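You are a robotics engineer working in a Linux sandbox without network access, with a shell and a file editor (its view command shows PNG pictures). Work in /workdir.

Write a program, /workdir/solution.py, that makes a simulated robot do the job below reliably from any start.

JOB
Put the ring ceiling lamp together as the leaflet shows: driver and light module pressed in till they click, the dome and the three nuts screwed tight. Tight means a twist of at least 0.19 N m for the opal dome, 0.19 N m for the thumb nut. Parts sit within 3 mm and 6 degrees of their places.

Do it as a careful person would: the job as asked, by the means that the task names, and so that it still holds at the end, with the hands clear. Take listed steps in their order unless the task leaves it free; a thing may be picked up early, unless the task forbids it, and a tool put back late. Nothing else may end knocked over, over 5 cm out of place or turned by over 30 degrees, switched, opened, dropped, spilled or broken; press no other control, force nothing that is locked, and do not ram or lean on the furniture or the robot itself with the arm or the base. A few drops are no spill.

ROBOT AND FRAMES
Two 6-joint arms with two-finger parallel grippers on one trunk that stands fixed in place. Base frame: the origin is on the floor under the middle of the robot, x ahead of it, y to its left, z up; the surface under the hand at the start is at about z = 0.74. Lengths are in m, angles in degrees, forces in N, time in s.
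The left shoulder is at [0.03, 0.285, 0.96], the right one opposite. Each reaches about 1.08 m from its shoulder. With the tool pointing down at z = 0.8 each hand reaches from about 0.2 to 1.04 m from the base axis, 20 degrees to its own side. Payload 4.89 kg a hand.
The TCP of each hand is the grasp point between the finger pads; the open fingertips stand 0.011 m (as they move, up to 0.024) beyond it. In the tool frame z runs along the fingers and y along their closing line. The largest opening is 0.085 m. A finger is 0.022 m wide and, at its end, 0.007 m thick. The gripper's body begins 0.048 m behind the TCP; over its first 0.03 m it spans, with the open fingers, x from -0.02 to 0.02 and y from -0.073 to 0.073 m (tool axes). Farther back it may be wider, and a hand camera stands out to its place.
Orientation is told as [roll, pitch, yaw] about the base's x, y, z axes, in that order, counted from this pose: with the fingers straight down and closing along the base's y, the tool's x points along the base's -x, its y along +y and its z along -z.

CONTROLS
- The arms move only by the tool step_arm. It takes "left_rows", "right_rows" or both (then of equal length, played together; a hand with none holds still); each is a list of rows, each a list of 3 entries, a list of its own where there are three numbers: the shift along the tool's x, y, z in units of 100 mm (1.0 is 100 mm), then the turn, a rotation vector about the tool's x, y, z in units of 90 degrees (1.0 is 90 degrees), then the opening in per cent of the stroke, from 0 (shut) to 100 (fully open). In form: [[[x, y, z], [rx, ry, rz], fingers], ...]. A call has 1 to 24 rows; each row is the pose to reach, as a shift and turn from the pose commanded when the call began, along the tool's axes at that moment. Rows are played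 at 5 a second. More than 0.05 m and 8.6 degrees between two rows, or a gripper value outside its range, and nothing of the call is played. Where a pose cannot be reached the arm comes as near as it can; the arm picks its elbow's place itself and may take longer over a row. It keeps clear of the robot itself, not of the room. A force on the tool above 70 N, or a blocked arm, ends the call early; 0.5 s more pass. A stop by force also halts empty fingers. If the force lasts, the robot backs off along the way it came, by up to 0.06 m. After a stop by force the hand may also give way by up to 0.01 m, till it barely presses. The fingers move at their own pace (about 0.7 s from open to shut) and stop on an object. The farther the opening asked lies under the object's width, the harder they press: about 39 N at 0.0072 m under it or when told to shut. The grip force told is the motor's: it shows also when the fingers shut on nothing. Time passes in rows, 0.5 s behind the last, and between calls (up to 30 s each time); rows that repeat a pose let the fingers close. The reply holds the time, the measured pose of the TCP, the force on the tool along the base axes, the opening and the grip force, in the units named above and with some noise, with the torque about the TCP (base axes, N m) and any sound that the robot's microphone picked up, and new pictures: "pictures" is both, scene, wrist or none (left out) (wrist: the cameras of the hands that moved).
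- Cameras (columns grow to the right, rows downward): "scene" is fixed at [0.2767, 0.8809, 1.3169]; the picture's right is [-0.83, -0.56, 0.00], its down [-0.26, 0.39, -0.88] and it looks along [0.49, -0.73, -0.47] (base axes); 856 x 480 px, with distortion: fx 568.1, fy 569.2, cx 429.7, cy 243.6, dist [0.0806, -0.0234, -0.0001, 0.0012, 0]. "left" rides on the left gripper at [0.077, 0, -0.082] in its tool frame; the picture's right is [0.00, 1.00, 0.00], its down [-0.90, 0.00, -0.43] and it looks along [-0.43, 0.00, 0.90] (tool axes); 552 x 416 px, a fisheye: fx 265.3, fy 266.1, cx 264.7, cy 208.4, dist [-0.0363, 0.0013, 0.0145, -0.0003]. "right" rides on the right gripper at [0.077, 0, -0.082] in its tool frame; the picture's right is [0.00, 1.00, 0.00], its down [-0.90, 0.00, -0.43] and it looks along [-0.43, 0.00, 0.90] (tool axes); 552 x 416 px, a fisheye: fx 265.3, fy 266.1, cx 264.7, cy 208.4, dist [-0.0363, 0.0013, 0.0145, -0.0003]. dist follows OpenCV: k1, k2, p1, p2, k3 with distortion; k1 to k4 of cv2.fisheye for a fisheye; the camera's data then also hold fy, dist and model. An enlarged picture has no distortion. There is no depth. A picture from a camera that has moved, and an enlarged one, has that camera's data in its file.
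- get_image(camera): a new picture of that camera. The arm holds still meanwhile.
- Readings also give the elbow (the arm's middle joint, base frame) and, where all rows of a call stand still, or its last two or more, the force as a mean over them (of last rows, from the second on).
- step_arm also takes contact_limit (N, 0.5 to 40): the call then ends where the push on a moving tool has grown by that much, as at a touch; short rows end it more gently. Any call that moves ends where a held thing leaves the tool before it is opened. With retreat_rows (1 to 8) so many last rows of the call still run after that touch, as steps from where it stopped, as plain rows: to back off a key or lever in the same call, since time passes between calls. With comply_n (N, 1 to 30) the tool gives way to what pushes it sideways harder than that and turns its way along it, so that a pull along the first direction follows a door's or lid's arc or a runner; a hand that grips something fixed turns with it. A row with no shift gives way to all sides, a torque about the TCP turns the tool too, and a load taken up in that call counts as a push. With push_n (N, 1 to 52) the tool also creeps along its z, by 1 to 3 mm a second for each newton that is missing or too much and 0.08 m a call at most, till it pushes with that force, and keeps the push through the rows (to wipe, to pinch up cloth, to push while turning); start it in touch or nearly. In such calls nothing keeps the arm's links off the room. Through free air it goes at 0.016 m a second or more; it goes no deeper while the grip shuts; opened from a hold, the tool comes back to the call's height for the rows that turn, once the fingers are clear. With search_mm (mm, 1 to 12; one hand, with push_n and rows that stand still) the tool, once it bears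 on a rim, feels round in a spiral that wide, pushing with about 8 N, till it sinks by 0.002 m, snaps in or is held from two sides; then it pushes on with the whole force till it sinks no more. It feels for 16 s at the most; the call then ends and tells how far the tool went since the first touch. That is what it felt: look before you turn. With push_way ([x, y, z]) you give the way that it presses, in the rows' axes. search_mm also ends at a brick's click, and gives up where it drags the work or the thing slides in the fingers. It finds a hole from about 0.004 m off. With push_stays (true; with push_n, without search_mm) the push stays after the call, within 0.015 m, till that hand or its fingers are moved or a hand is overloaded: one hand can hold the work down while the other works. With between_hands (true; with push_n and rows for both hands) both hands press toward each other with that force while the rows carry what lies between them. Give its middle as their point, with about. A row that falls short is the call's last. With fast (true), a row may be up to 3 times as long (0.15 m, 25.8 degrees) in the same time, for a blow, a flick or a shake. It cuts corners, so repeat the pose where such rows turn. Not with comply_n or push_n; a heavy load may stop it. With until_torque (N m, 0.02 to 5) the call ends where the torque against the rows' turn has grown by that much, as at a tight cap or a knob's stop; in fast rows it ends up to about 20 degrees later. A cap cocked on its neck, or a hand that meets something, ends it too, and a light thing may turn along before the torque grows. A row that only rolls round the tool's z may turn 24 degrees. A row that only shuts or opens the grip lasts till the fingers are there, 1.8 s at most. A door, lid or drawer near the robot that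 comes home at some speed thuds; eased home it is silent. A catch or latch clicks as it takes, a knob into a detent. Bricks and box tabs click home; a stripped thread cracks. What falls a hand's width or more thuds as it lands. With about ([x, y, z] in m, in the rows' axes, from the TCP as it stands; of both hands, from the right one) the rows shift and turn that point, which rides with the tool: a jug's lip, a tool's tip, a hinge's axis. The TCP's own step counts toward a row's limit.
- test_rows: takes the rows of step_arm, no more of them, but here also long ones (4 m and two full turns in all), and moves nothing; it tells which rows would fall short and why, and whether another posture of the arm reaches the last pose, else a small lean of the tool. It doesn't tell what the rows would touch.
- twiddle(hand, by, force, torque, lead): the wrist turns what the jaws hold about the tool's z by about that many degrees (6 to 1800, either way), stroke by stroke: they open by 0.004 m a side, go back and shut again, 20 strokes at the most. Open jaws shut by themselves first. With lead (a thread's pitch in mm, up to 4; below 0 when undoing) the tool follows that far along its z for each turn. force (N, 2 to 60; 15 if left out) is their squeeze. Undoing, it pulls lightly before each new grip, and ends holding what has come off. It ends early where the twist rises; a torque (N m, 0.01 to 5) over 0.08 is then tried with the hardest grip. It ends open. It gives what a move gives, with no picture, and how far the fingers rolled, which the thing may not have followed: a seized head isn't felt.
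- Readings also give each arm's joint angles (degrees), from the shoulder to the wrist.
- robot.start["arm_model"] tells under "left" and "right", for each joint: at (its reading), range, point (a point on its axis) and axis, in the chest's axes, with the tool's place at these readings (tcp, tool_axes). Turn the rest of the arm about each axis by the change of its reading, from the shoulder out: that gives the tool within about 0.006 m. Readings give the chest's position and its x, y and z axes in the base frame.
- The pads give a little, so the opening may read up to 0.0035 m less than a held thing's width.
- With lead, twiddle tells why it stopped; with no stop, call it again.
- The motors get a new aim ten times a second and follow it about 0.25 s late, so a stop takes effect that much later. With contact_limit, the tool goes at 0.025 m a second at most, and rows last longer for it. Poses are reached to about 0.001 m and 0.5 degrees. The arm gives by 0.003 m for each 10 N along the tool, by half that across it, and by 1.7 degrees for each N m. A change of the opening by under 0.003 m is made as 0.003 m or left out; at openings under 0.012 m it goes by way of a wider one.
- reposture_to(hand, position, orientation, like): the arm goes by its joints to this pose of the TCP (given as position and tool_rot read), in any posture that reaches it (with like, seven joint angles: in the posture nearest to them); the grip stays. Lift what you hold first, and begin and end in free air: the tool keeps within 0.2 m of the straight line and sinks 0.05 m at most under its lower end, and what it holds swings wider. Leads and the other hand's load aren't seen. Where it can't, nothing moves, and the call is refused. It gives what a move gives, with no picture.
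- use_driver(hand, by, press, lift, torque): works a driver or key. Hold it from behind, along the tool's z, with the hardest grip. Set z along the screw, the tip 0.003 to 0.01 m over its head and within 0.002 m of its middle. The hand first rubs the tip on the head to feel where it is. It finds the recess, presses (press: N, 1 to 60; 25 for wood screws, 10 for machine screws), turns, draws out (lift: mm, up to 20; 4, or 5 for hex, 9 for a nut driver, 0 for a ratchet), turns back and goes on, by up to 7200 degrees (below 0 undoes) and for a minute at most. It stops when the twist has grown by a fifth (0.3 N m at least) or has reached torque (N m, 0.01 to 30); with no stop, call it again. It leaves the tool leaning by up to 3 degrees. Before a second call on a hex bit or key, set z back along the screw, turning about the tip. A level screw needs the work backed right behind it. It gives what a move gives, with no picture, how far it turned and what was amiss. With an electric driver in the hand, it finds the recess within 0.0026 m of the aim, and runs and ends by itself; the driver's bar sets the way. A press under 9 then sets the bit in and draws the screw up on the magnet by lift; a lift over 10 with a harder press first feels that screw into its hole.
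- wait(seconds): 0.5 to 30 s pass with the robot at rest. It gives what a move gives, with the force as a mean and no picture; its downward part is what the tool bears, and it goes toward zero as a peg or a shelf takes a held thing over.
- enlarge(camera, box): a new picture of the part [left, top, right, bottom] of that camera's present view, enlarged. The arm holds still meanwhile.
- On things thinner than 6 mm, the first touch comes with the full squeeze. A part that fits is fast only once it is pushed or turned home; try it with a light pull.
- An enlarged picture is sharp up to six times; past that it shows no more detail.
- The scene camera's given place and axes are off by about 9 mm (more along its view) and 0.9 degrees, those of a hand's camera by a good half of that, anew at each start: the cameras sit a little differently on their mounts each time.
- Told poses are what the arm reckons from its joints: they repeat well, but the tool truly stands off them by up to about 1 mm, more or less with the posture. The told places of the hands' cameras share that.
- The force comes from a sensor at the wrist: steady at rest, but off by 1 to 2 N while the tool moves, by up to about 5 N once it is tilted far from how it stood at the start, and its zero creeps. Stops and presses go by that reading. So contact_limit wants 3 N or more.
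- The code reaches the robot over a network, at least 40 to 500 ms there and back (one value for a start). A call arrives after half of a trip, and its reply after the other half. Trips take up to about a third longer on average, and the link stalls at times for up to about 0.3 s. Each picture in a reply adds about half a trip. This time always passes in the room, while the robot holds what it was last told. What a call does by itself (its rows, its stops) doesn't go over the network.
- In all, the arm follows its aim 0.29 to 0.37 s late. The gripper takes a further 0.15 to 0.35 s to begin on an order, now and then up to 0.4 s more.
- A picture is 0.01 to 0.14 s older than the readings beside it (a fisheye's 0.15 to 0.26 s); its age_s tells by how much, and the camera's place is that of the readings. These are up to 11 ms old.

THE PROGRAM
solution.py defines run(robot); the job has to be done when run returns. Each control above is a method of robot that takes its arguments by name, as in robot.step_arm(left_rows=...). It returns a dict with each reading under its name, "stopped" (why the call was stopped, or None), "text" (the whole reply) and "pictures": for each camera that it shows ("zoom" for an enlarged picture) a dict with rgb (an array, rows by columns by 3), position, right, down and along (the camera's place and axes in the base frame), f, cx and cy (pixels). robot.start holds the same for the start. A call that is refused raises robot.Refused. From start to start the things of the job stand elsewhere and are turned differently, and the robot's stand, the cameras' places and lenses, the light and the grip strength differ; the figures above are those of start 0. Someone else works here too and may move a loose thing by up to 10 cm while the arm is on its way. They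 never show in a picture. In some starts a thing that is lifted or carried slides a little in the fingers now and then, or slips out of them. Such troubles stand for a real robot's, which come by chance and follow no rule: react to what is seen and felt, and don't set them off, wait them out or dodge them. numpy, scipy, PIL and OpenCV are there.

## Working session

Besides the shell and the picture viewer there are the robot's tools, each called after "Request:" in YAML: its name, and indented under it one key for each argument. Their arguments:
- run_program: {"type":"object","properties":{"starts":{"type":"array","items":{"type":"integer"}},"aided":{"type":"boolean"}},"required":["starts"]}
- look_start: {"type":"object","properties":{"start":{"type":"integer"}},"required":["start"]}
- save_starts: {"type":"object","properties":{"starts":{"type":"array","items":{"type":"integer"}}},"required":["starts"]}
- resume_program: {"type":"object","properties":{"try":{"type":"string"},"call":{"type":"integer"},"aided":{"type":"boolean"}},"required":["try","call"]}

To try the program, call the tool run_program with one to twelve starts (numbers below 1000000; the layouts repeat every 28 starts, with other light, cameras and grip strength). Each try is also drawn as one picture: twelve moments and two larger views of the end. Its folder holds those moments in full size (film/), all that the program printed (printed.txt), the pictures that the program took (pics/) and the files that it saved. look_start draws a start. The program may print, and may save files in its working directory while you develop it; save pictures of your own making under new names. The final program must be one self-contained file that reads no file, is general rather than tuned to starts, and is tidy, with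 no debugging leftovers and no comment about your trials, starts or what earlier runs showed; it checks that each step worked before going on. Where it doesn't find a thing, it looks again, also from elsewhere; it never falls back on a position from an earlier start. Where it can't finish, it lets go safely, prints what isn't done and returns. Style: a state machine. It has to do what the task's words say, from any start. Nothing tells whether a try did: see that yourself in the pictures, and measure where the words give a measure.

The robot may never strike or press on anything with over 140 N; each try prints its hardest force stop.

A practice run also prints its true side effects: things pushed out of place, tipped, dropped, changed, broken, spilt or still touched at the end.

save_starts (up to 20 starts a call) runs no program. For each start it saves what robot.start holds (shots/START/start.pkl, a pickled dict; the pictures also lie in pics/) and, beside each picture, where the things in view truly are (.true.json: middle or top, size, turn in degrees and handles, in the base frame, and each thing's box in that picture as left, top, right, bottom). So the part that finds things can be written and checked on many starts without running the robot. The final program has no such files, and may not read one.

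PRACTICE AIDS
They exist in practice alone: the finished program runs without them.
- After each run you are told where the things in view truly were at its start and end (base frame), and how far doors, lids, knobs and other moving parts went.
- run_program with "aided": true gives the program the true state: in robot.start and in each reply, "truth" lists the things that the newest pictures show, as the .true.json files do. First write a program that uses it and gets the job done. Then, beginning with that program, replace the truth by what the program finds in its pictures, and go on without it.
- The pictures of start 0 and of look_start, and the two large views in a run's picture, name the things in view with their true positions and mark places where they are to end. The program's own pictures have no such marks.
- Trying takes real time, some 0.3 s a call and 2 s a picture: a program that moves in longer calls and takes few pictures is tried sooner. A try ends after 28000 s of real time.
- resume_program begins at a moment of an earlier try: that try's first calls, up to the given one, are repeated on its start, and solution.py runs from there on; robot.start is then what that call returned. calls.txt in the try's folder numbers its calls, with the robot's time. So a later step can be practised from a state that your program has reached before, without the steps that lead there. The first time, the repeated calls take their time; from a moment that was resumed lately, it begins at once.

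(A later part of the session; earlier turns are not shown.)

View /workdir/runs/001_start0/pics/001_zoom.png

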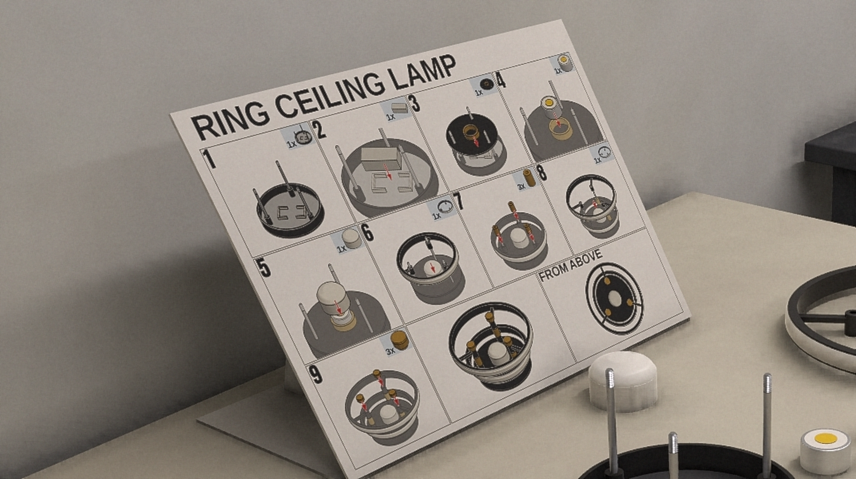

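View /workdir/runs/001_start0/pics/002_zoom.png

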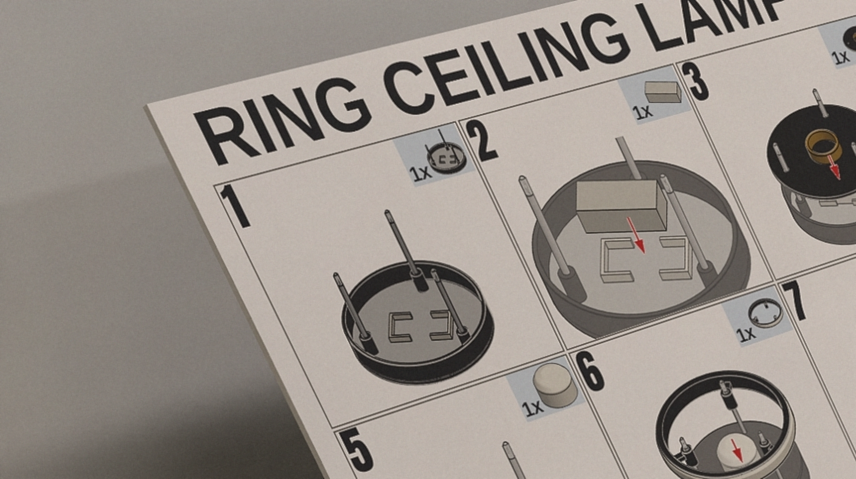

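View /workdir/runs/001_start0/pics/003_zoom.png

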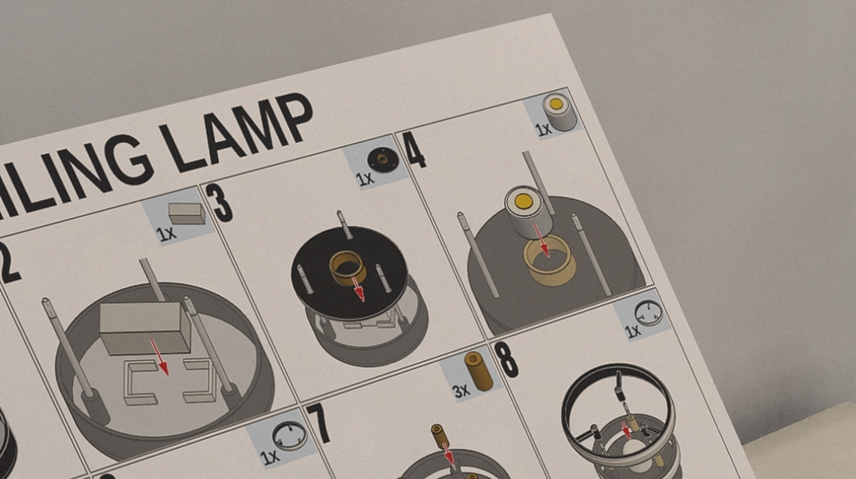

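View /workdir/runs/001_start0/pics/004_zoom.png

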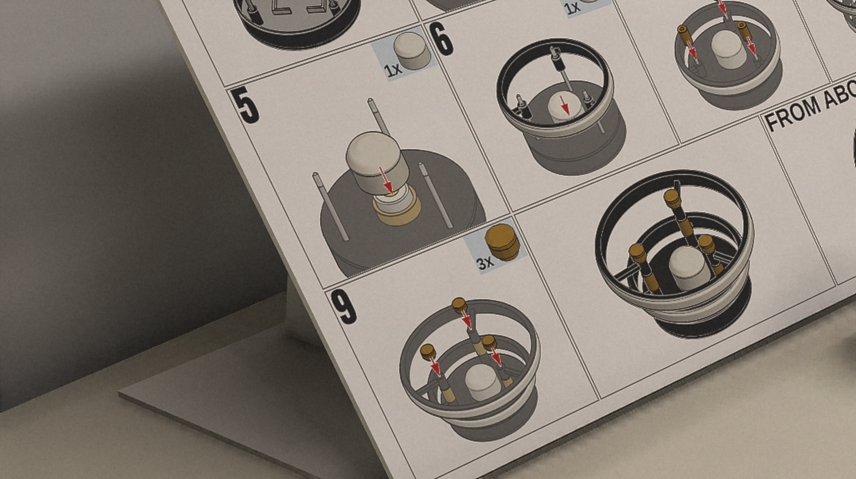

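View /workdir/runs/001_start0/pics/005_zoom.png

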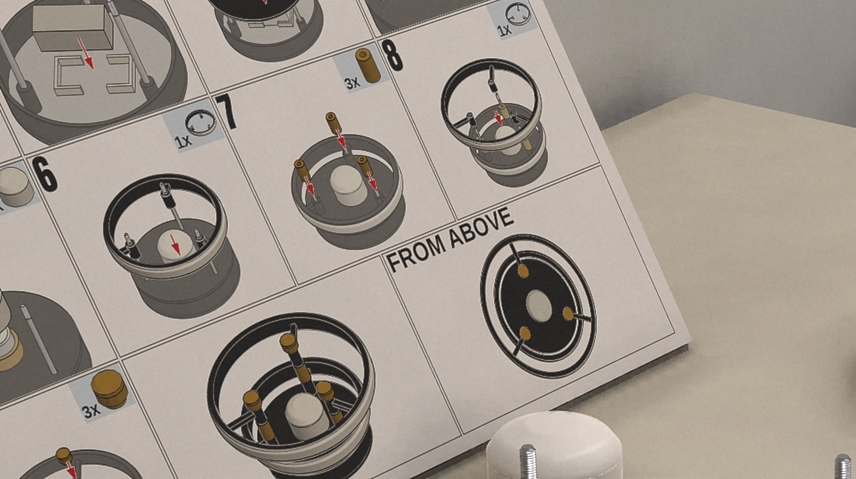

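View /workdir/runs/001_start0/pics/006_zoom.png

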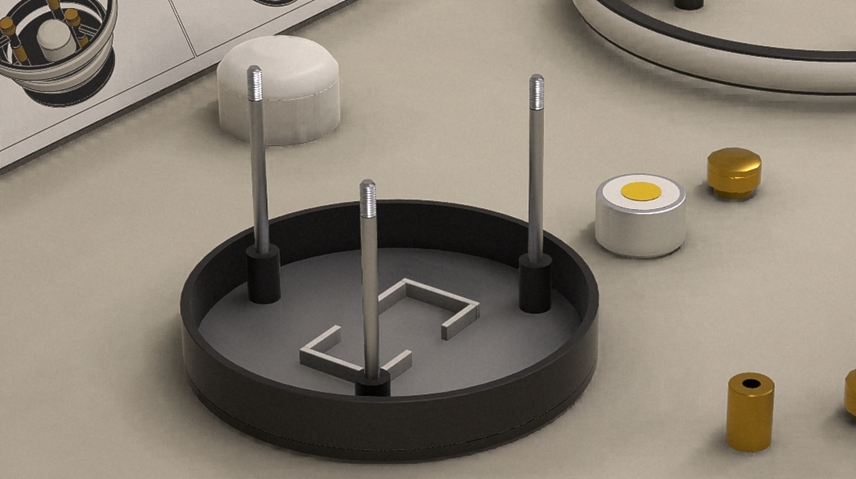

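View /workdir/runs/001_start0/pics/007_zoom.png

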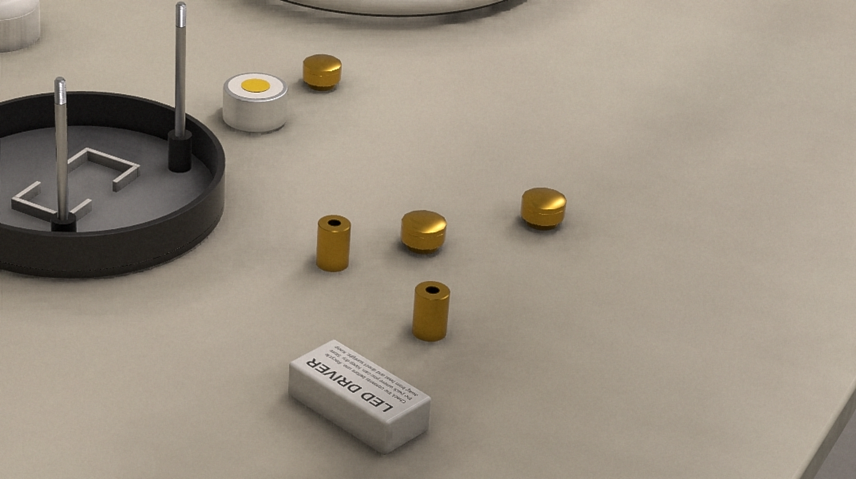

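View /workdir/runs/001_start0/pics/008_zoom.png

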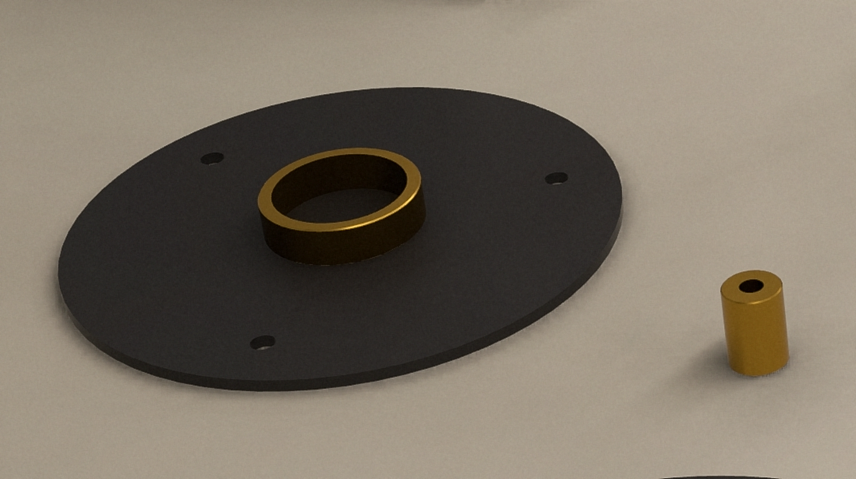

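View /workdir/runs/001_start0/pics/009_zoom.png

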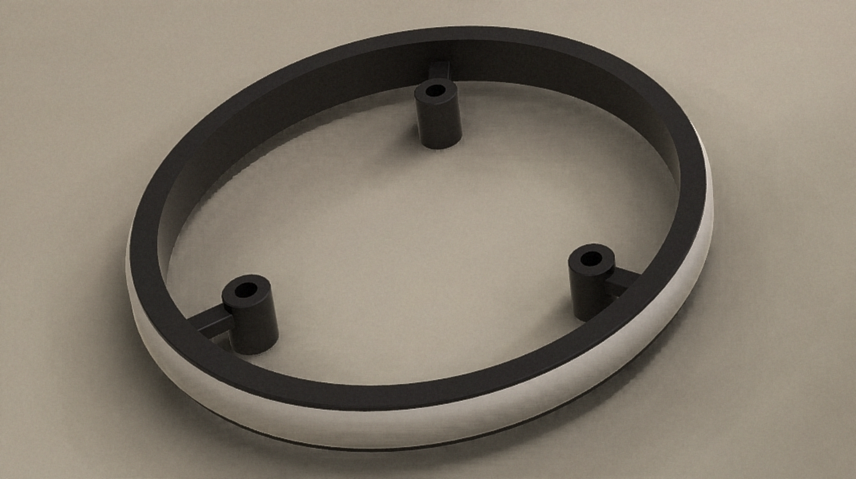

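View /workdir/runs/001_start0/pics/010_zoom.png

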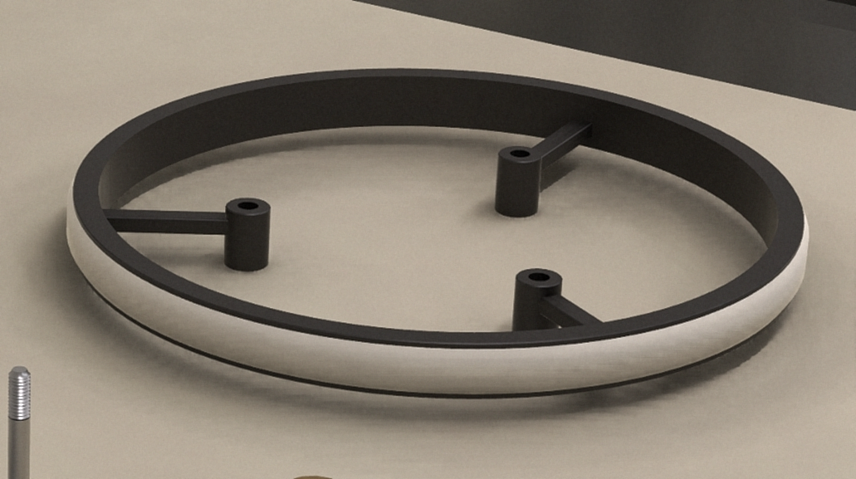

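```bash
cd /workdir; cat > lay.py <<'EOF'
import json,pickle,numpy as np,glob,sys
for s in range(28):
    try: st=pickle.load(open(f'shots/{s}/start.pkl','rb'))
    except: continue
    th={}
    for c in ['scene','left','right']:
        for t in json.load(open(f'shots/{s}/pics/000_{c}.true.json'))['things']:
            th[(t['name'],tuple(t['centre']))]=t
    print('==',s,st['left_position'],st['right_position'],st['chest position'],st['pictures']['scene']['position'],len(th))
    print('  ',' | '.join(f"{t['name'].split()[0][:5]} {t['centre'][0]:.2f},{t['centre'][1]:.2f} y{t['yaw']:.0f}" for t in th.values()))
    print('  ',{t['name'].split()[0]:(t['size'],t['foot_top_z'][0]) for t in th.values()})
EOF
python3 lay.py
```

```text
== 0 [0.532, 0.1779, 1.0721] [0.5321, -0.1758, 1.1076] [0.0001, -0.0, 0.96] [0.2767 0.8809 1.3169] 13
   lamp 0.86,0.10 y-90 | cover 1.03,0.33 y-92 | small 0.76,0.46 y-18 | large 0.89,-0.32 y-59 | space 0.88,0.31 y-87 | space 0.70,0.08 y159 | space 0.63,0.11 y-168 | lamp 0.62,0.19 y-15 | light 0.83,-0.04 y120 | opal 1.03,-0.05 y-82 | thumb 0.63,-0.03 y-127 | thumb 0.82,-0.10 y85 | thumb 0.67,0.04 y85
   {'lamp': ([0.066, 0.032, 0.02], 0.74), 'cover': ([0.168, 0.169, 0.017], 0.74), 'small': ([0.2, 0.2, 0.028], 0.74), 'large': ([0.26, 0.26, 0.028], 0.74), 'spacer': ([0.018, 0.018, 0.026], 0.74), 'light': ([0.04, 0.04, 0.023], 0.74), 'opal': ([0.058, 0.058, 0.04], 0.74), 'thumb': ([0.025, 0.025, 0.018], 0.74)}
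== 1 [0.5143, 0.3004, 1.1118] [0.5242, -0.199, 1.0562] [-0.0, -0.0001, 0.96] [ 0.3438 -0.8514  1.1884] 13
   lamp 0.69,0.14 y-91 | cover 0.84,0.37 y-88 | small 0.70,0.58 y90 | large 0.69,-0.27 y-158 | space 0.91,0.24 y91 | space 0.66,0.29 y-136 | space 0.60,0.28 y23 | lamp 0.55,0.07 y69 | light 0.73,0.01 y86 | opal 0.88,0.07 y-80 | thumb 0.60,-0.00 y-26 | thumb 0.85,0.14 y100 | thumb 0.76,-0.07 y158
   {'lamp': ([0.066, 0.032, 0.02], 0.74), 'cover': ([0.168, 0.169, 0.017], 0.74), 'small': ([0.2, 0.2, 0.028], 0.74), 'large': ([0.26, 0.26, 0.028], 0.74), 'spacer': ([0.018, 0.018, 0.026], 0.74), 'light': ([0.04, 0.04, 0.023], 0.74), 'opal': ([0.058, 0.058, 0.04], 0.74), 'thumb': ([0.025, 0.025, 0.018], 0.74)}
== 2 [0.6124, 0.2816, 1.0466] [0.6614, -0.2539, 1.0739] [-0.0, 0.0001, 0.9599] [ 0.2876 -0.712   1.2231] 13
   lamp 0.87,0.10 y-89 | cover 0.88,0.31 y-94 | small 0.74,0.55 y-17 | large 0.91,-0.25 y-94 | space 0.75,0.19 y173 | space 0.71,0.31 y22 | space 0.65,0.10 y19 | lamp 0.73,-0.07 y-172 | light 0.72,0.03 y-158 | opal 1.00,-0.04 y-156 | thumb 0.83,-0.02 y-113 | thumb 0.65,-0.12 y24 | thumb 0.74,0.11 y138
   {'lamp': ([0.066, 0.032, 0.02], 0.74), 'cover': ([0.168, 0.169, 0.017], 0.74), 'small': ([0.2, 0.2, 0.028], 0.74), 'large': ([0.26, 0.26, 0.028], 0.74), 'spacer': ([0.018, 0.018, 0.026], 0.74), 'light': ([0.04, 0.04, 0.023], 0.74), 'opal': ([0.058, 0.058, 0.04], 0.74), 'thumb': ([0.025, 0.025, 0.018], 0.74)}
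== 3 [0.5734, 0.2379, 1.0665] [0.5635, -0.2209, 1.0776] [-0.0, -0.0, 0.96] [0.0306 0.8857 1.1918] 13
   lamp 0.68,0.14 y-86 | cover 0.85,0.34 y-93 | small 0.59,0.55 y-67 | large 0.72,-0.31 y168 | space 0.51,0.39 y99 | space 0.62,-0.05 y-118 | space 0.67,0.28 y61 | lamp 0.50,0.29 y139 | light 0.84,0.18 y-4 | opal 0.83,-0.02 y-125 | thumb 0.61,0.34 y164 | thumb 0.90,0.17 y-149 | thumb 0.91,-0.03 y117
   {'lamp': ([0.066, 0.032, 0.02], 0.74), 'cover': ([0.168, 0.169, 0.017], 0.74), 'small': ([0.2, 0.2, 0.028], 0.74), 'large': ([0.26, 0.26, 0.028], 0.74), 'spacer': ([0.018, 0.018, 0.026], 0.74), 'light': ([0.04, 0.04, 0.023], 0.74), 'opal': ([0.058, 0.058, 0.04], 0.74), 'thumb': ([0.025, 0.025, 0.018], 0.74)}
== 4 [0.5502, 0.2416, 1.037] [0.6408, -0.3101, 1.1016] [0.0, 0.0001, 0.96] [0.303  0.9612 1.0999] 13
   lamp 0.80,0.05 y-96 | cover 0.95,0.25 y-86 | small 0.67,0.43 y-64 | large 0.71,-0.36 y-53 | space 0.67,0.14 y113 | space 0.83,0.29 y76 | space 0.88,0.45 y20 | lamp 0.79,0.23 y30 | light 0.61,-0.02 y164 | opal 0.86,-0.11 y7 | thumb 0.59,0.04 y-56 | thumb 0.68,-0.09 y94 | thumb 0.98,0.09 y-19
   {'lamp': ([0.066, 0.032, 0.02], 0.74), 'cover': ([0.168, 0.169, 0.017], 0.74), 'small': ([0.2, 0.2, 0.028], 0.74), 'large': ([0.26, 0.26, 0.028], 0.74), 'spacer': ([0.018, 0.018, 0.026], 0.74), 'light': ([0.04, 0.04, 0.023], 0.74), 'opal': ([0.058, 0.058, 0.04], 0.74), 'thumb': ([0.025, 0.025, 0.018], 0.74)}
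== 5 [0.5465, 0.1252, 1.0805] [0.5059, -0.2405, 1.0608] [-0.0, -0.0001, 0.9599] [-0.0489 -1.0546  1.2613] 13
   lamp 0.78,0.03 y-93 | cover 0.93,0.26 y-97 | small 0.84,0.40 y-103 | large 0.83,-0.36 y35 | space 0.64,-0.09 y85 | space 0.58,-0.02 y116 | space 0.83,-0.09 y-65 | lamp 0.74,0.16 y-5 | light 0.58,-0.08 y-25 | opal 0.95,0.06 y43 | thumb 0.80,-0.14 y77 | thumb 0.95,-0.14 y23 | thumb 0.90,-0.08 y165
   {'lamp': ([0.066, 0.032, 0.02], 0.74), 'cover': ([0.168, 0.169, 0.017], 0.74), 'small': ([0.2, 0.2, 0.028], 0.74), 'large': ([0.26, 0.26, 0.028], 0.74), 'spacer': ([0.018, 0.018, 0.026], 0.74), 'light': ([0.04, 0.04, 0.023], 0.74), 'opal': ([0.058, 0.058, 0.04], 0.74), 'thumb': ([0.025, 0.025, 0.018], 0.74)}
== 6 [0.6068, 0.2944, 1.0343] [0.5397, -0.152, 1.0833] [-0.0001, -0.0001, 0.96] [ 0.0471 -0.995   1.1555] 13
   lamp 0.75,0.17 y3 | cover 0.85,0.37 y-90 | small 0.71,0.62 y-1 | large 0.68,-0.19 y174 | space 0.57,0.34 y-125 | space 0.61,0.41 y23 | space 0.87,0.23 y89 | lamp 0.59,0.10 y-159 | light 0.62,0.18 y-77 | opal 0.89,0.12 y-28 | thumb 0.53,0.28 y-78 | thumb 0.70,-0.01 y-95 | thumb 0.65,0.01 y-58
   {'lamp': ([0.066, 0.032, 0.02], 0.74), 'cover': ([0.168, 0.169, 0.017], 0.74), 'small': ([0.2, 0.2, 0.028], 0.74), 'large': ([0.26, 0.26, 0.028], 0.74), 'spacer': ([0.018, 0.018, 0.026], 0.74), 'light': ([0.04, 0.04, 0.023], 0.74), 'opal': ([0.058, 0.058, 0.04], 0.74), 'thumb': ([0.025, 0.025, 0.018], 0.74)}
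== 7 [0.5962, 0.25, 1.0545] [0.5159, -0.2192, 1.1016] [0.0001, 0.0001, 0.9599] [0.2587 0.9168 1.3084] 13
   lamp 0.77,0.11 y-87 | cover 0.89,0.47 y23 | small 0.66,0.39 y-95 | large 0.73,-0.30 y98 | space 0.58,0.21 y44 | space 0.57,0.16 y17 | space 0.82,-0.01 y-69 | lamp 0.66,-0.07 y82 | light 0.90,-0.05 y-88 | opal 0.94,0.03 y-114 | thumb 0.95,-0.05 y139 | thumb 0.93,-0.15 y93 | thumb 0.54,0.06 y167
   {'lamp': ([0.066, 0.032, 0.02], 0.74), 'cover': ([0.168, 0.169, 0.017], 0.74), 'small': ([0.2, 0.2, 0.028], 0.74), 'large': ([0.26, 0.26, 0.028], 0.74), 'spacer': ([0.018, 0.018, 0.026], 0.74), 'light': ([0.04, 0.04, 0.023], 0.74), 'opal': ([0.058, 0.058, 0.04], 0.74), 'thumb': ([0.025, 0.025, 0.018], 0.74)}
== 8 [0.4886, 0.2749, 1.0571] [0.5368, -0.1618, 1.067] [-0.0001, 0.0, 0.96] [0.2579 0.9779 1.215 ] 13
   lamp 0.75,0.16 y-89 | cover 0.88,0.36 y-80 | small 0.59,0.54 y-102 | large 0.74,-0.23 y93 | space 0.56,0.25 y-49 | space 0.66,0.37 y-43 | space 0.72,0.36 y-106 | lamp 0.53,0.11 y35 | light 0.65,-0.04 y-89 | opal 0.92,0.18 y178 | thumb 0.94,0.02 y-98 | thumb 0.59,0.20 y-4 | thumb 0.61,0.07 y-20
   {'lamp': ([0.066, 0.032, 0.02], 0.74), 'cover': ([0.168, 0.169, 0.017], 0.74), 'small': ([0.2, 0.2, 0.028], 0.74), 'large': ([0.26, 0.26, 0.028], 0.74), 'spacer': ([0.018, 0.018, 0.026], 0.74), 'light': ([0.04, 0.04, 0.023], 0.74), 'opal': ([0.058, 0.058, 0.04], 0.74), 'thumb': ([0.025, 0.025, 0.018], 0.74)}
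== 9 [0.5364, 0.1626, 1.0678] [0.63, -0.3028, 1.0973] [-0.0001, 0.0001, 0.9601] [ 0.2042 -0.7276  1.308 ] 13
   lamp 0.76,0.04 y-87 | cover 0.91,0.29 y-77 | small 0.59,0.41 y149 | large 0.80,-0.34 y9 | space 0.64,0.02 y-103 | space 0.57,0.01 y12 | space 0.73,-0.09 y-157 | lamp 0.55,0.17 y150 | light 0.65,-0.10 y-162 | opal 0.95,-0.10 y-32 | thumb 0.88,-0.03 y146 | thumb 0.58,-0.15 y59 | thumb 0.67,0.17 y-134
   {'lamp': ([0.066, 0.032, 0.02], 0.74), 'cover': ([0.168, 0.169, 0.017], 0.74), 'small': ([0.2, 0.2, 0.028], 0.74), 'large': ([0.26, 0.26, 0.028], 0.74), 'spacer': ([0.018, 0.018, 0.026], 0.74), 'light': ([0.04, 0.04, 0.023], 0.74), 'opal': ([0.058, 0.058, 0.04], 0.74), 'thumb': ([0.025, 0.025, 0.018], 0.74)}
== 10 [0.5318, 0.3034, 1.0573] [0.6134, -0.1567, 1.0602] [0.0002, 0.0001, 0.9599] [ 0.1576 -0.7539  1.1758] 13
   lamp 0.70,0.17 y95 | cover 0.95,0.32 y-99 | small 0.74,0.45 y-90 | large 0.65,-0.26 y-69 | space 0.66,0.04 y-171 | space 0.90,0.16 y151 | space 0.58,0.27 y-94 | lamp 0.58,0.36 y89 | light 0.54,0.14 y77 | opal 0.89,-0.07 y78 | thumb 0.76,-0.02 y-118 | thumb 0.49,0.07 y82 | thumb 0.92,0.11 y78
   {'lamp': ([0.066, 0.032, 0.02], 0.74), 'cover': ([0.168, 0.169, 0.017], 0.74), 'small': ([0.2, 0.2, 0.028], 0.74), 'large': ([0.26, 0.26, 0.028], 0.74), 'spacer': ([0.018, 0.018, 0.026], 0.74), 'light': ([0.04, 0.04, 0.023], 0.74), 'opal': ([0.058, 0.058, 0.04], 0.74), 'thumb': ([0.025, 0.025, 0.018], 0.74)}
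== 11 [0.6322, 0.2762, 1.0756] [0.5453, -0.2623, 1.1201] [-0.0001, 0.0, 0.9601] [0.2717 0.9847 1.3377] 13
   lamp 0.73,0.06 y-95 | cover 0.90,0.25 y-90 | small 0.71,0.52 y117 | large 0.66,-0.34 y-158 | space 0.58,0.32 y-176 | space 0.84,-0.06 y110 | space 0.61,0.17 y172 | lamp 0.93,0.05 y-100 | light 0.55,-0.03 y81 | opal 0.92,-0.06 y86 | thumb 0.95,-0.15 y-161 | thumb 0.86,0.08 y-55 | thumb 0.53,-0.09 y131
   {'lamp': ([0.066, 0.032, 0.02], 0.74), 'cover': ([0.168, 0.169, 0.017], 0.74), 'small': ([0.2, 0.2, 0.028], 0.74), 'large': ([0.26, 0.26, 0.028], 0.74), 'spacer': ([0.018, 0.018, 0.026], 0.74), 'light': ([0.04, 0.04, 0.023], 0.74), 'opal': ([0.058, 0.058, 0.04], 0.74), 'thumb': ([0.025, 0.025, 0.018], 0.74)}
== 12 [0.6346, 0.3172, 1.0688] [0.5847, -0.2142, 1.1148] [0.0002, 0.0001, 0.9599] [0.3183 1.0015 1.3599] 13
   lamp 0.69,0.15 y-90 | cover 0.89,0.37 y-91 | small 0.59,0.54 y-163 | large 0.70,-0.23 y-35 | space 0.49,0.32 y72 | space 0.74,0.32 y118 | space 0.57,0.09 y130 | lamp 0.63,0.31 y63 | light 0.55,0.24 y-33 | opal 0.85,0.05 y-5 | thumb 0.54,0.01 y-113 | thumb 0.82,0.24 y35 | thumb 0.74,0.02 y110
   {'lamp': ([0.066, 0.032, 0.02], 0.74), 'cover': ([0.168, 0.169, 0.017], 0.74), 'small': ([0.2, 0.2, 0.028], 0.74), 'large': ([0.26, 0.26, 0.028], 0.74), 'spacer': ([0.018, 0.018, 0.026], 0.74), 'light': ([0.04, 0.04, 0.023], 0.74), 'opal': ([0.058, 0.058, 0.04], 0.74), 'thumb': ([0.025, 0.025, 0.018], 0.74)}
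== 13 [0.5218, 0.2055, 1.0494] [0.4889, -0.2742, 1.0875] [0.0001, -0.0, 0.96] [ 0.2258 -0.8572  1.1125] 13
   lamp 0.76,0.05 y78 | cover 0.85,0.25 y-90 | small 0.69,0.48 y72 | large 0.62,-0.29 y169 | space 0.63,0.03 y161 | space 0.59,-0.01 y10 | space 0.52,0.07 y-132 | lamp 0.60,0.16 y62 | light 0.48,0.15 y143 | opal 0.84,-0.12 y-96 | thumb 0.84,-0.19 y109 | thumb 0.57,-0.06 y-171 | thumb 0.48,-0.05 y-139
   {'lamp': ([0.066, 0.032, 0.02], 0.74), 'cover': ([0.168, 0.169, 0.017], 0.74), 'small': ([0.2, 0.2, 0.028], 0.74), 'large': ([0.26, 0.26, 0.028], 0.74), 'spacer': ([0.018, 0.018, 0.026], 0.74), 'light': ([0.04, 0.04, 0.023], 0.74), 'opal': ([0.058, 0.058, 0.04], 0.74), 'thumb': ([0.025, 0.025, 0.018], 0.74)}
```

```bash
cd /workdir; mkdir -p v; cat > mont.py <<'EOF'
import cv2,numpy as np,pickle
ims=[]
for s in range(12):
    st=pickle.load(open(f'shots/{s}/start.pkl','rb'))
    im=st['pictures']['scene']['rgb'][:,:,::-1]
    ims.append(cv2.resize(im,(571,320),interpolation=cv2.INTER_AREA))
cv2.imwrite('v/scenes.png',np.vstack([np.hstack(ims[i*3:i*3+3]) for i in range(4)]))
ims=[]
for s in range(12):
    st=pickle.load(open(f'shots/{s}/start.pkl','rb'))
    im=st['pictures']['left']['rgb'][:,:,::-1]
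    ims.append(cv2.resize(im,(442,333),interpolation=cv2.INTER_AREA))
    p=st['pictures']['left']; print(s,{k:v for k,v in p.items() if k in('f','fy','cx','cy','dist')})
cv2.imwrite('v/lefts.png',np.vstack([np.hstack(ims[i*4:i*4+4]) for i in range(3)]))
print(st['pictures']['left'].keys())
EOF
python3 mont.py
```

```text
0 {'f': 265.3, 'cx': 264.7, 'cy': 208.4, 'fy': 266.1, 'dist': array([-0.0363,  0.0013,  0.0145, -0.0003])}
1 {'f': 265.3, 'cx': 264.7, 'cy': 208.4, 'fy': 266.1, 'dist': array([-0.0363,  0.0013,  0.0145, -0.0003])}
2 {'f': 265.3, 'cx': 264.7, 'cy': 208.4, 'fy': 266.1, 'dist': array([-0.0363,  0.0013,  0.0145, -0.0003])}
3 {'f': 265.3, 'cx': 264.7, 'cy': 208.4, 'fy': 266.1, 'dist': array([-0.0363,  0.0013,  0.0145, -0.0003])}
4 {'f': 265.3, 'cx': 264.7, 'cy': 208.4, 'fy': 266.1, 'dist': array([-0.0363,  0.0013,  0.0145, -0.0003])}
5 {'f': 265.3, 'cx': 264.7, 'cy': 208.4, 'fy': 266.1, 'dist': array([-0.0363,  0.0013,  0.0145, -0.0003])}
6 {'f': 265.3, 'cx': 264.7, 'cy': 208.4, 'fy': 266.1, 'dist': array([-0.0363,  0.0013,  0.0145, -0.0003])}
7 {'f': 265.3, 'cx': 264.7, 'cy': 208.4, 'fy': 266.1, 'dist': array([-0.0363,  0.0013,  0.0145, -0.0003])}
8 {'f': 265.3, 'cx': 264.7, 'cy': 208.4, 'fy': 266.1, 'dist': array([-0.0363,  0.0013,  0.0145, -0.0003])}
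9 {'f': 265.3, 'cx': 264.7, 'cy': 208.4, 'fy': 266.1, 'dist': array([-0.0363,  0.0013,  0.0145, -0.0003])}
10 {'f': 265.3, 'cx': 264.7, 'cy': 208.4, 'fy': 266.1, 'dist': array([-0.0363,  0.0013,  0.0145, -0.0003])}
11 {'f': 265.3, 'cx': 264.7, 'cy': 208.4, 'fy': 266.1, 'dist': array([-0.0363,  0.0013,  0.0145, -0.0003])}
dict_keys(['position', 'right', 'down', 'along', 'f', 'cx', 'cy', 'fy', 'dist', 'model', 'age_s', 'rgb'])
```

View /workdir/v/scenes.png

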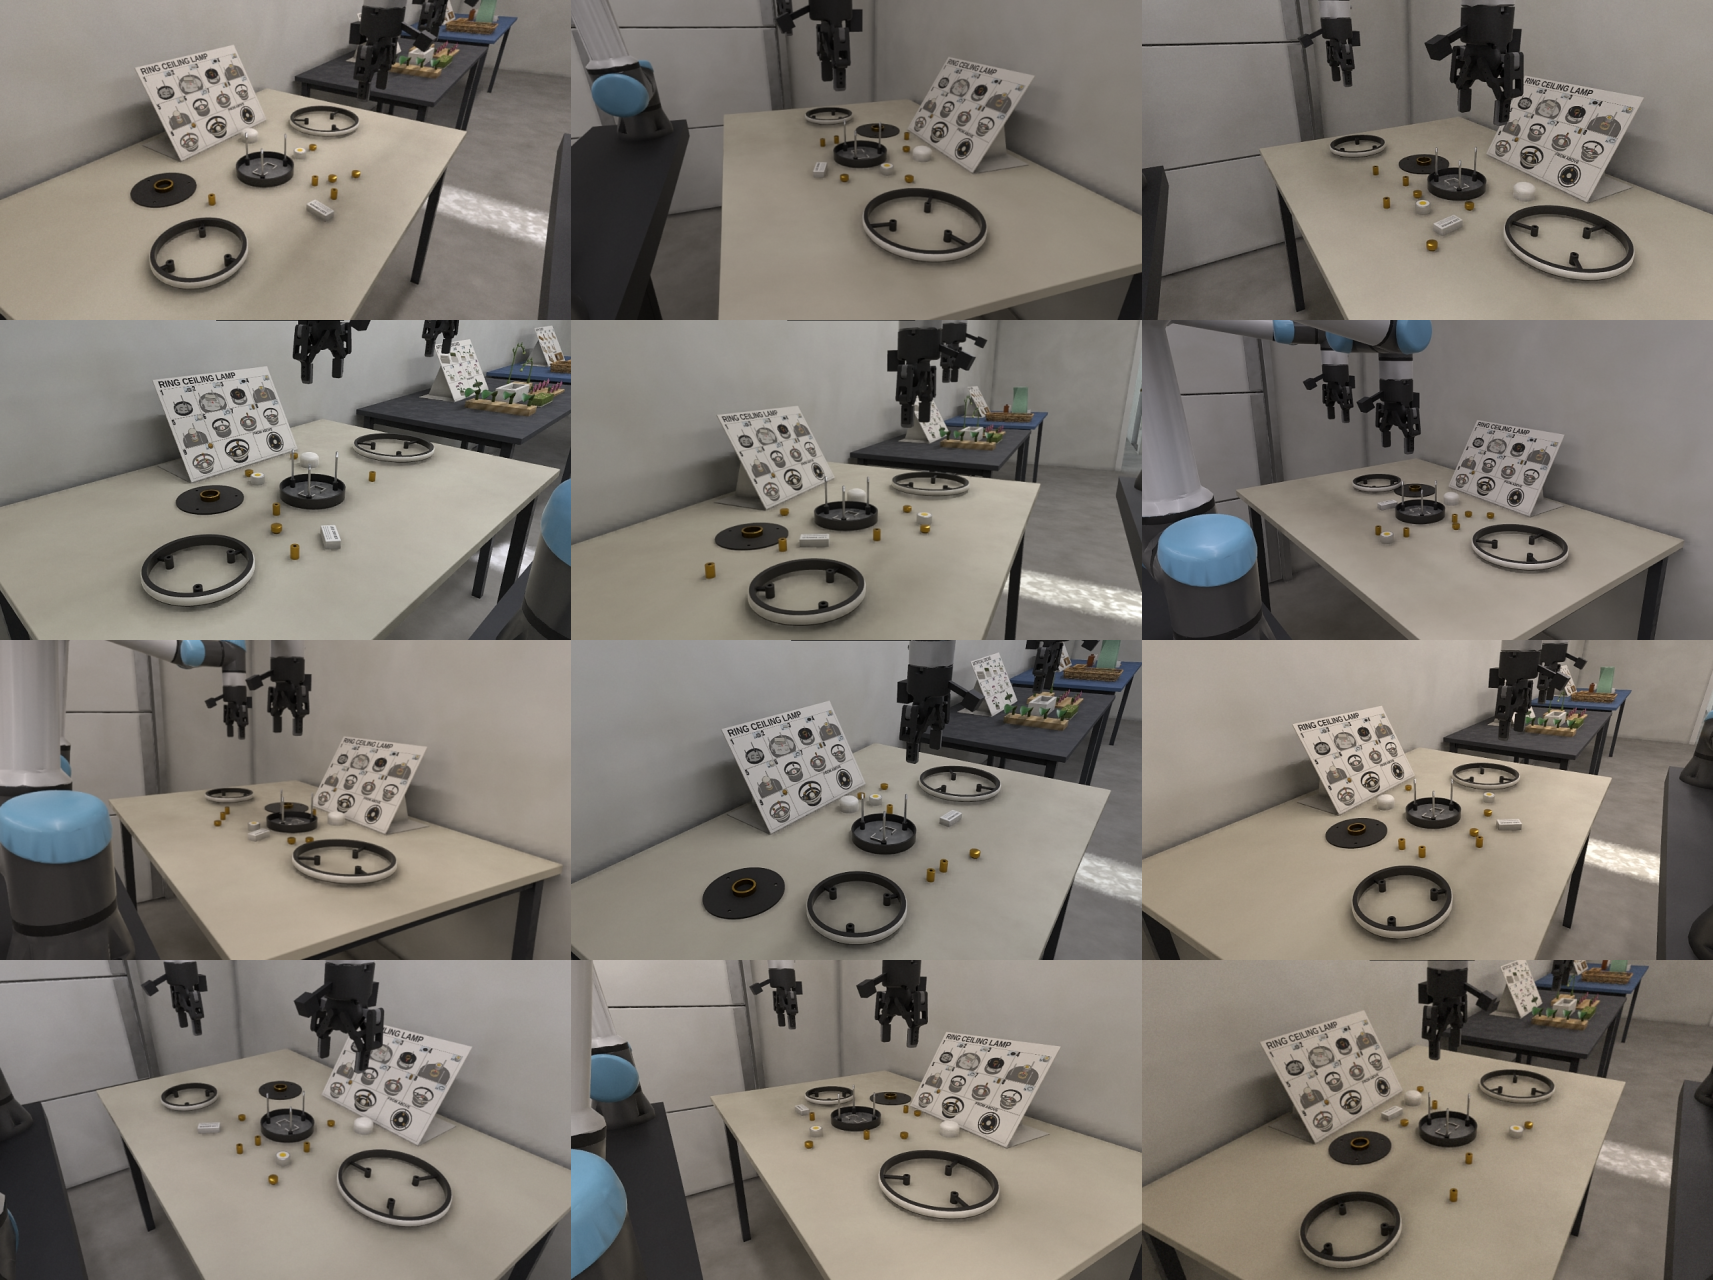

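View /workdir/v/lefts.png

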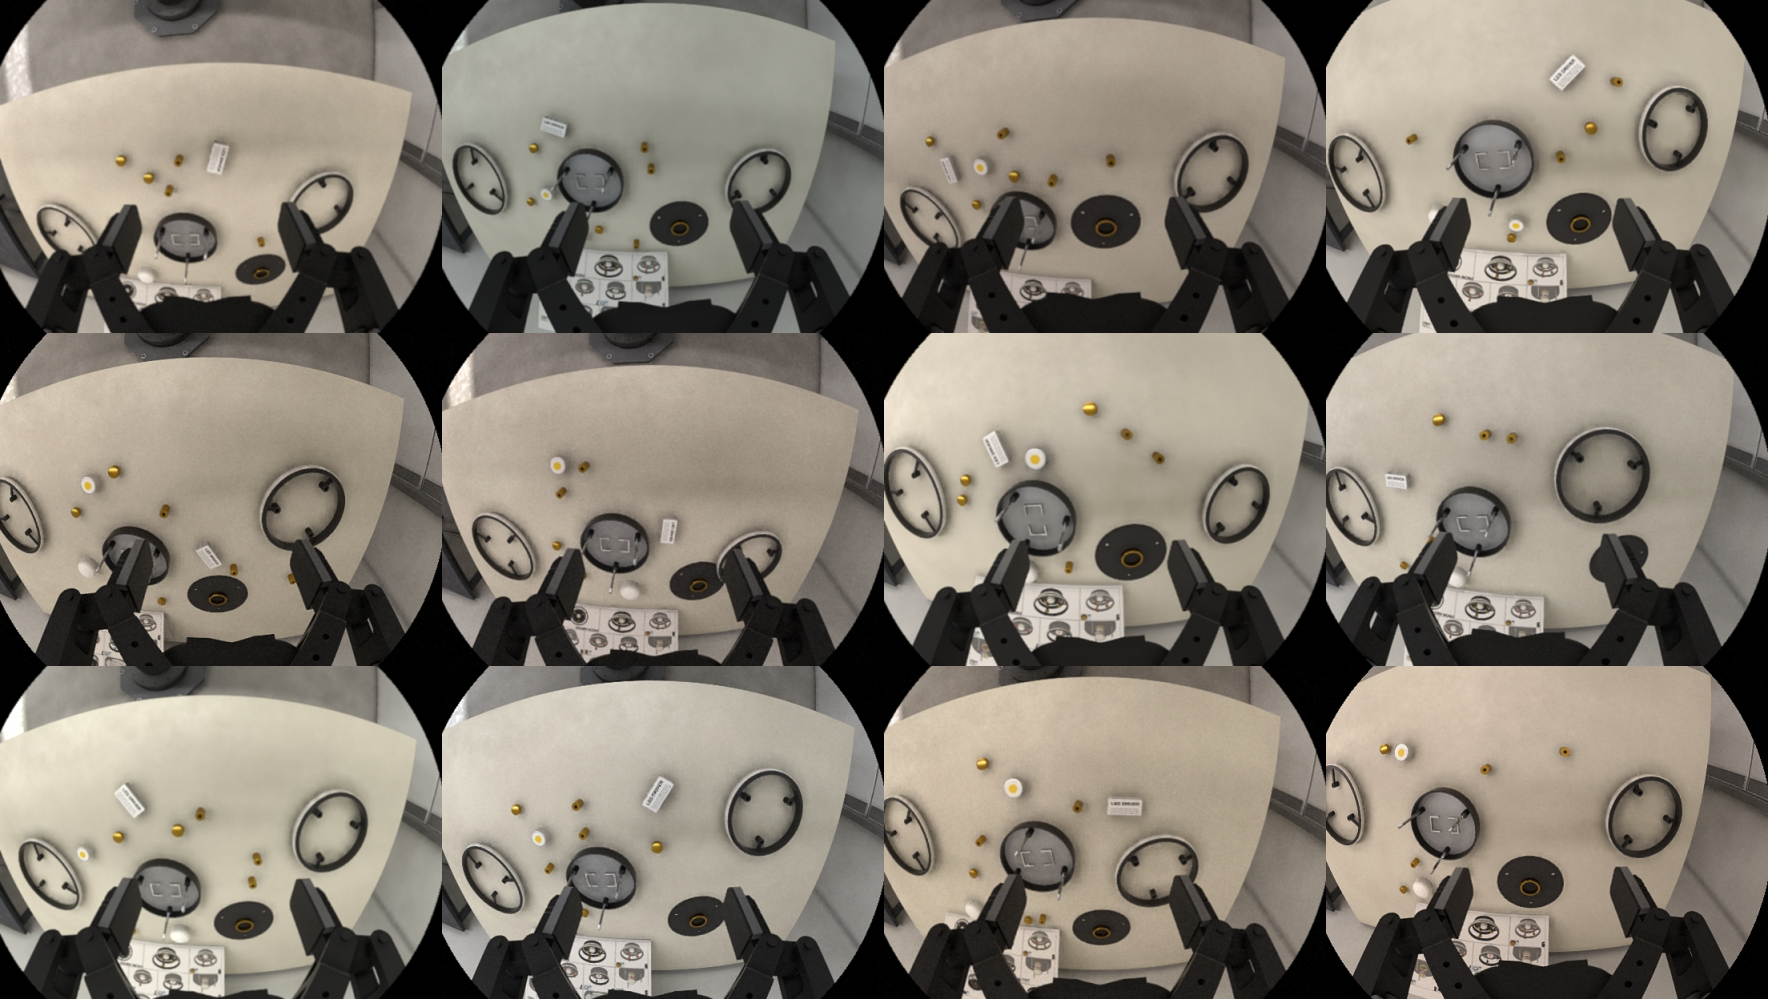

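```bash
cd /workdir; cat > kin.py <<'EOF'
import numpy as np, pickle, json
from scipy.spatial.transform import Rotation as Rot
DOWN=np.diag([-1.,1,-1])
class Kin:
    def __init__(s,m,chest):
        s.at=np.radians(m['at']); s.pt=np.array(m['point']); s.ax=np.array(m['axis']); s.rng=np.radians(m['range'])
        s.tcp=np.array(m['tcp']); s.R=np.array(m['tool_axes']).T; s.c=np.array(chest)
    def fk(s,q):
        R=np.eye(3); t=np.zeros(3); A=[];P=[]
        for i in range(7):
            if i==2: continue
            a=s.ax[i]/np.linalg.norm(s.ax[i])
            A.append(R@a); P.append(R@s.pt[i]+t+s.c)
            Ri=Rot.from_rotvec(a*(q[i]-s.at[i])).as_matrix()
            t=R@(s.pt[i]-Ri@s.pt[i])+t; R=R@Ri
        return R@s.tcp+t+s.c, R@s.R, np.array(A), np.array(P)
    def ik(s,p,R,q0):
        q=np.array(q0,float); idx=[0,1,3,4,5,6]
        for it in range(80):
            pp,RR,A,P=s.fk(q)
            e=np.r_[p-pp,0.3*Rot.from_matrix(R@RR.T).as_rotvec()]
            if np.linalg.norm(e)<1e-5: break
            J=np.vstack([np.cross(A,pp-P).T,0.3*A.T])
            dq=np.linalg.solve(J.T@J+1e-5*np.eye(6),J.T@e)
            dq*=min(1,0.3/np.abs(dq).max())
            q[idx]+=dq; q=np.clip(q,s.rng[:,0],s.rng[:,1])
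        return q,np.linalg.norm(e)
if __name__=='__main__':
    st=pickle.load(open('shots/0/start.pkl','rb'))
    for h in('left','right'):
        k=Kin(st['arm_model'][h],st['chest position'])
        p,R,A,P=k.fk(k.at); print(p,R.round(3)); print(P.round(4)); print(np.linalg.norm(np.diff(P,axis=0),axis=1))
    k=Kin(st['arm_model']['left'],st['chest position'])
    for z in(.76,.8,.86,.9,.95,1.0):
        out=[]
        for tilt in(0,10,20,30,40,50,60):
            lo,hi=.5,1.3
            for _ in range(12):
                m=(lo+hi)/2
                R=Rot.from_euler('y',-tilt,degrees=True).as_matrix()@DOWN
                q,e=k.ik(np.array([.06+m,.42,z]),R,k.at)
                if e<1e-4 and q[3]>np.radians(5): lo=m
                else: hi=m
            out.append(round(lo,3))
        print(z,out)
    for s in range(14):
        th={}
        for c in ['scene','left','right']:
            for t in json.load(open(f'shots/{s}/pics/000_{c}.true.json'))['things']: th[(t['name'],tuple(t['centre']))]=t
        print(s,' '.join('%s %.2f/%.2f'%(t['name'].split()[-1][:3],np.hypot(t['centre'][0]-.06,t['centre'][1]-.42),np.hypot(t['centre'][0]-.06,t['centre'][1]+.42)) for t in th.values()))
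EOF
python3 kin.py
```

```text
[0.532  0.1778 1.0721] [[-1.     0.002 -0.001]
 [ 0.002  1.     0.   ]
 [ 0.001  0.    -1.   ]]
[[0.0601 0.42   0.96  ]
 [0.0302 0.2853 0.96  ]
 [0.0856 0.4072 1.3841]
 [0.4621 0.3235 1.3142]
 [0.4345 0.1995 1.3142]
 [0.5321 0.1778 1.2141]]
[0.13797862 0.4447354  0.39197443 0.12703448 0.14148025]
[ 0.5322 -0.1757  1.1077] [[-1.     0.001  0.001]
 [ 0.001  1.     0.001]
 [-0.001  0.001 -1.   ]]
[[ 0.0601 -0.42    0.96  ]
 [ 0.0297 -0.2854  0.96  ]
 [ 0.0815 -0.408   1.3843]
 [ 0.4624 -0.322   1.3496]
 [ 0.4344 -0.1981  1.3496]
 [ 0.5321 -0.1759  1.2497]]
[0.13799029 0.44468471 0.39202666 0.12702445 0.14148548]
0.76 [0.925, 0.966, 1.003, 1.033, 1.055, 1.068, 1.07]
0.8 [0.922, 0.964, 1.002, 1.034, 1.058, 1.072, 1.077]
0.86 [0.914, 0.958, 0.998, 1.032, 1.059, 1.076, 1.084]
0.9 [0.906, 0.951, 0.992, 1.028, 1.056, 1.076, 1.086]
0.95 [0.893, 0.939, 0.982, 1.02, 1.051, 1.074, 1.086]
1.0 [0.876, 0.924, 0.969, 1.009, 1.043, 1.068, 1.083]
0 can 0.86/0.95 pla 0.97/1.23 rin 0.70/1.13 rin 1.11/0.83 sle 0.82/1.09 sle 0.73/0.81 sle 0.65/0.78 dri 0.61/0.83 mod 0.89/0.85 dom 1.08/1.04 nut 0.72/0.69 nut 0.92/0.82 nut 0.72/0.76
1 can 0.69/0.84 pla 0.78/1.11 rin 0.66/1.19 rin 0.94/0.65 sle 0.86/1.08 sle 0.61/0.93 sle 0.56/0.88 dri 0.60/0.69 mod 0.79/0.79 dom 0.89/0.95 nut 0.68/0.68 nut 0.84/0.97 nut 0.86/0.79
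2 can 0.87/0.96 pla 0.83/1.09 rin 0.69/1.18 rin 1.08/0.87 sle 0.73/0.92 sle 0.65/0.98 sle 0.67/0.78 dri 0.83/0.75 mod 0.76/0.80 dom 1.04/1.01 nut 0.88/0.86 nut 0.80/0.66 nut 0.75/0.86
3 can 0.68/0.83 pla 0.79/1.09 rin 0.55/1.10 rin 0.98/0.67 sle 0.45/0.92 sle 0.73/0.67 sle 0.62/0.93 dri 0.46/0.83 mod 0.82/0.99 dom 0.89/0.87 nut 0.55/0.94 nut 0.88/1.02 nut 0.96/0.93
4 can 0.83/0.88 pla 0.91/1.12 rin 0.61/1.05 rin 1.02/0.65 sle 0.67/0.83 sle 0.78/1.05 sle 0.82/1.20 dri 0.75/0.98 mod 0.71/0.68 dom 0.96/0.86 nut 0.65/0.70 nut 0.80/0.71 nut 0.97/1.05
5 can 0.82/0.85 pla 0.89/1.10 rin 0.78/1.13 rin 1.09/0.77 sle 0.77/0.67 sle 0.68/0.66 sle 0.93/0.84 dri 0.73/0.89 mod 0.72/0.62 dom 0.96/1.01 nut 0.92/0.79 nut 1.05/0.94 nut 0.98/0.91
6 can 0.73/0.90 pla 0.79/1.12 rin 0.69/1.23 rin 0.87/0.66 sle 0.52/0.92 sle 0.56/0.99 sle 0.84/1.04 dri 0.62/0.75 mod 0.60/0.82 dom 0.89/0.99 nut 0.49/0.85 nut 0.77/0.76 nut 0.72/0.74
7 can 0.77/0.88 pla 0.83/1.22 rin 0.60/1.00 rin 0.99/0.68 sle 0.56/0.82 sle 0.58/0.77 sle 0.88/0.87 dri 0.77/0.69 mod 0.96/0.92 dom 0.96/0.99 nut 1.01/0.97 nut 1.04/0.91 nut 0.59/0.68
8 can 0.74/0.90 pla 0.82/1.13 rin 0.55/1.10 rin 0.94/0.71 sle 0.52/0.83 sle 0.60/0.99 sle 0.66/1.03 dri 0.56/0.71 mod 0.75/0.70 dom 0.89/1.05 nut 0.96/0.98 nut 0.57/0.82 nut 0.65/0.73
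9 can 0.80/0.84 pla 0.86/1.11 rin 0.53/0.98 rin 1.06/0.74 sle 0.70/0.72 sle 0.66/0.67 sle 0.85/0.75 dri 0.55/0.77 mod 0.78/0.67 dom 1.03/0.94 nut 0.94/0.91 nut 0.77/0.58 nut 0.66/0.85
10 can 0.69/0.87 pla 0.90/1.16 rin 0.68/1.10 rin 0.91/0.61 sle 0.71/0.75 sle 0.88/1.02 sle 0.54/0.86 dri 0.52/0.94 mod 0.55/0.74 dom 0.96/0.91 nut 0.82/0.80 nut 0.55/0.65 nut 0.91/1.01
11 can 0.76/0.82 pla 0.86/1.07 rin 0.66/1.14 rin 0.96/0.60 sle 0.53/0.91 sle 0.91/0.86 sle 0.61/0.81 dri 0.94/0.99 mod 0.66/0.63 dom 0.99/0.93 nut 1.05/0.93 nut 0.87/0.95 nut 0.69/0.58
12 can 0.68/0.85 pla 0.83/1.15 rin 0.54/1.10 rin 0.91/0.67 sle 0.45/0.86 sle 0.69/1.00 sle 0.61/0.72 dri 0.58/0.93 mod 0.53/0.82 dom 0.87/0.92 nut 0.63/0.65 nut 0.78/1.01 nut 0.79/0.81
13 can 0.79/0.84 pla 0.81/1.04 rin 0.63/1.10 rin 0.90/0.57 sle 0.69/0.72 sle 0.68/0.68 sle 0.58/0.67 dri 0.60/0.79 mod 0.50/0.71 dom 0.95/0.84 nut 0.99/0.81 nut 0.70/0.62 nut 0.63/0.56
```

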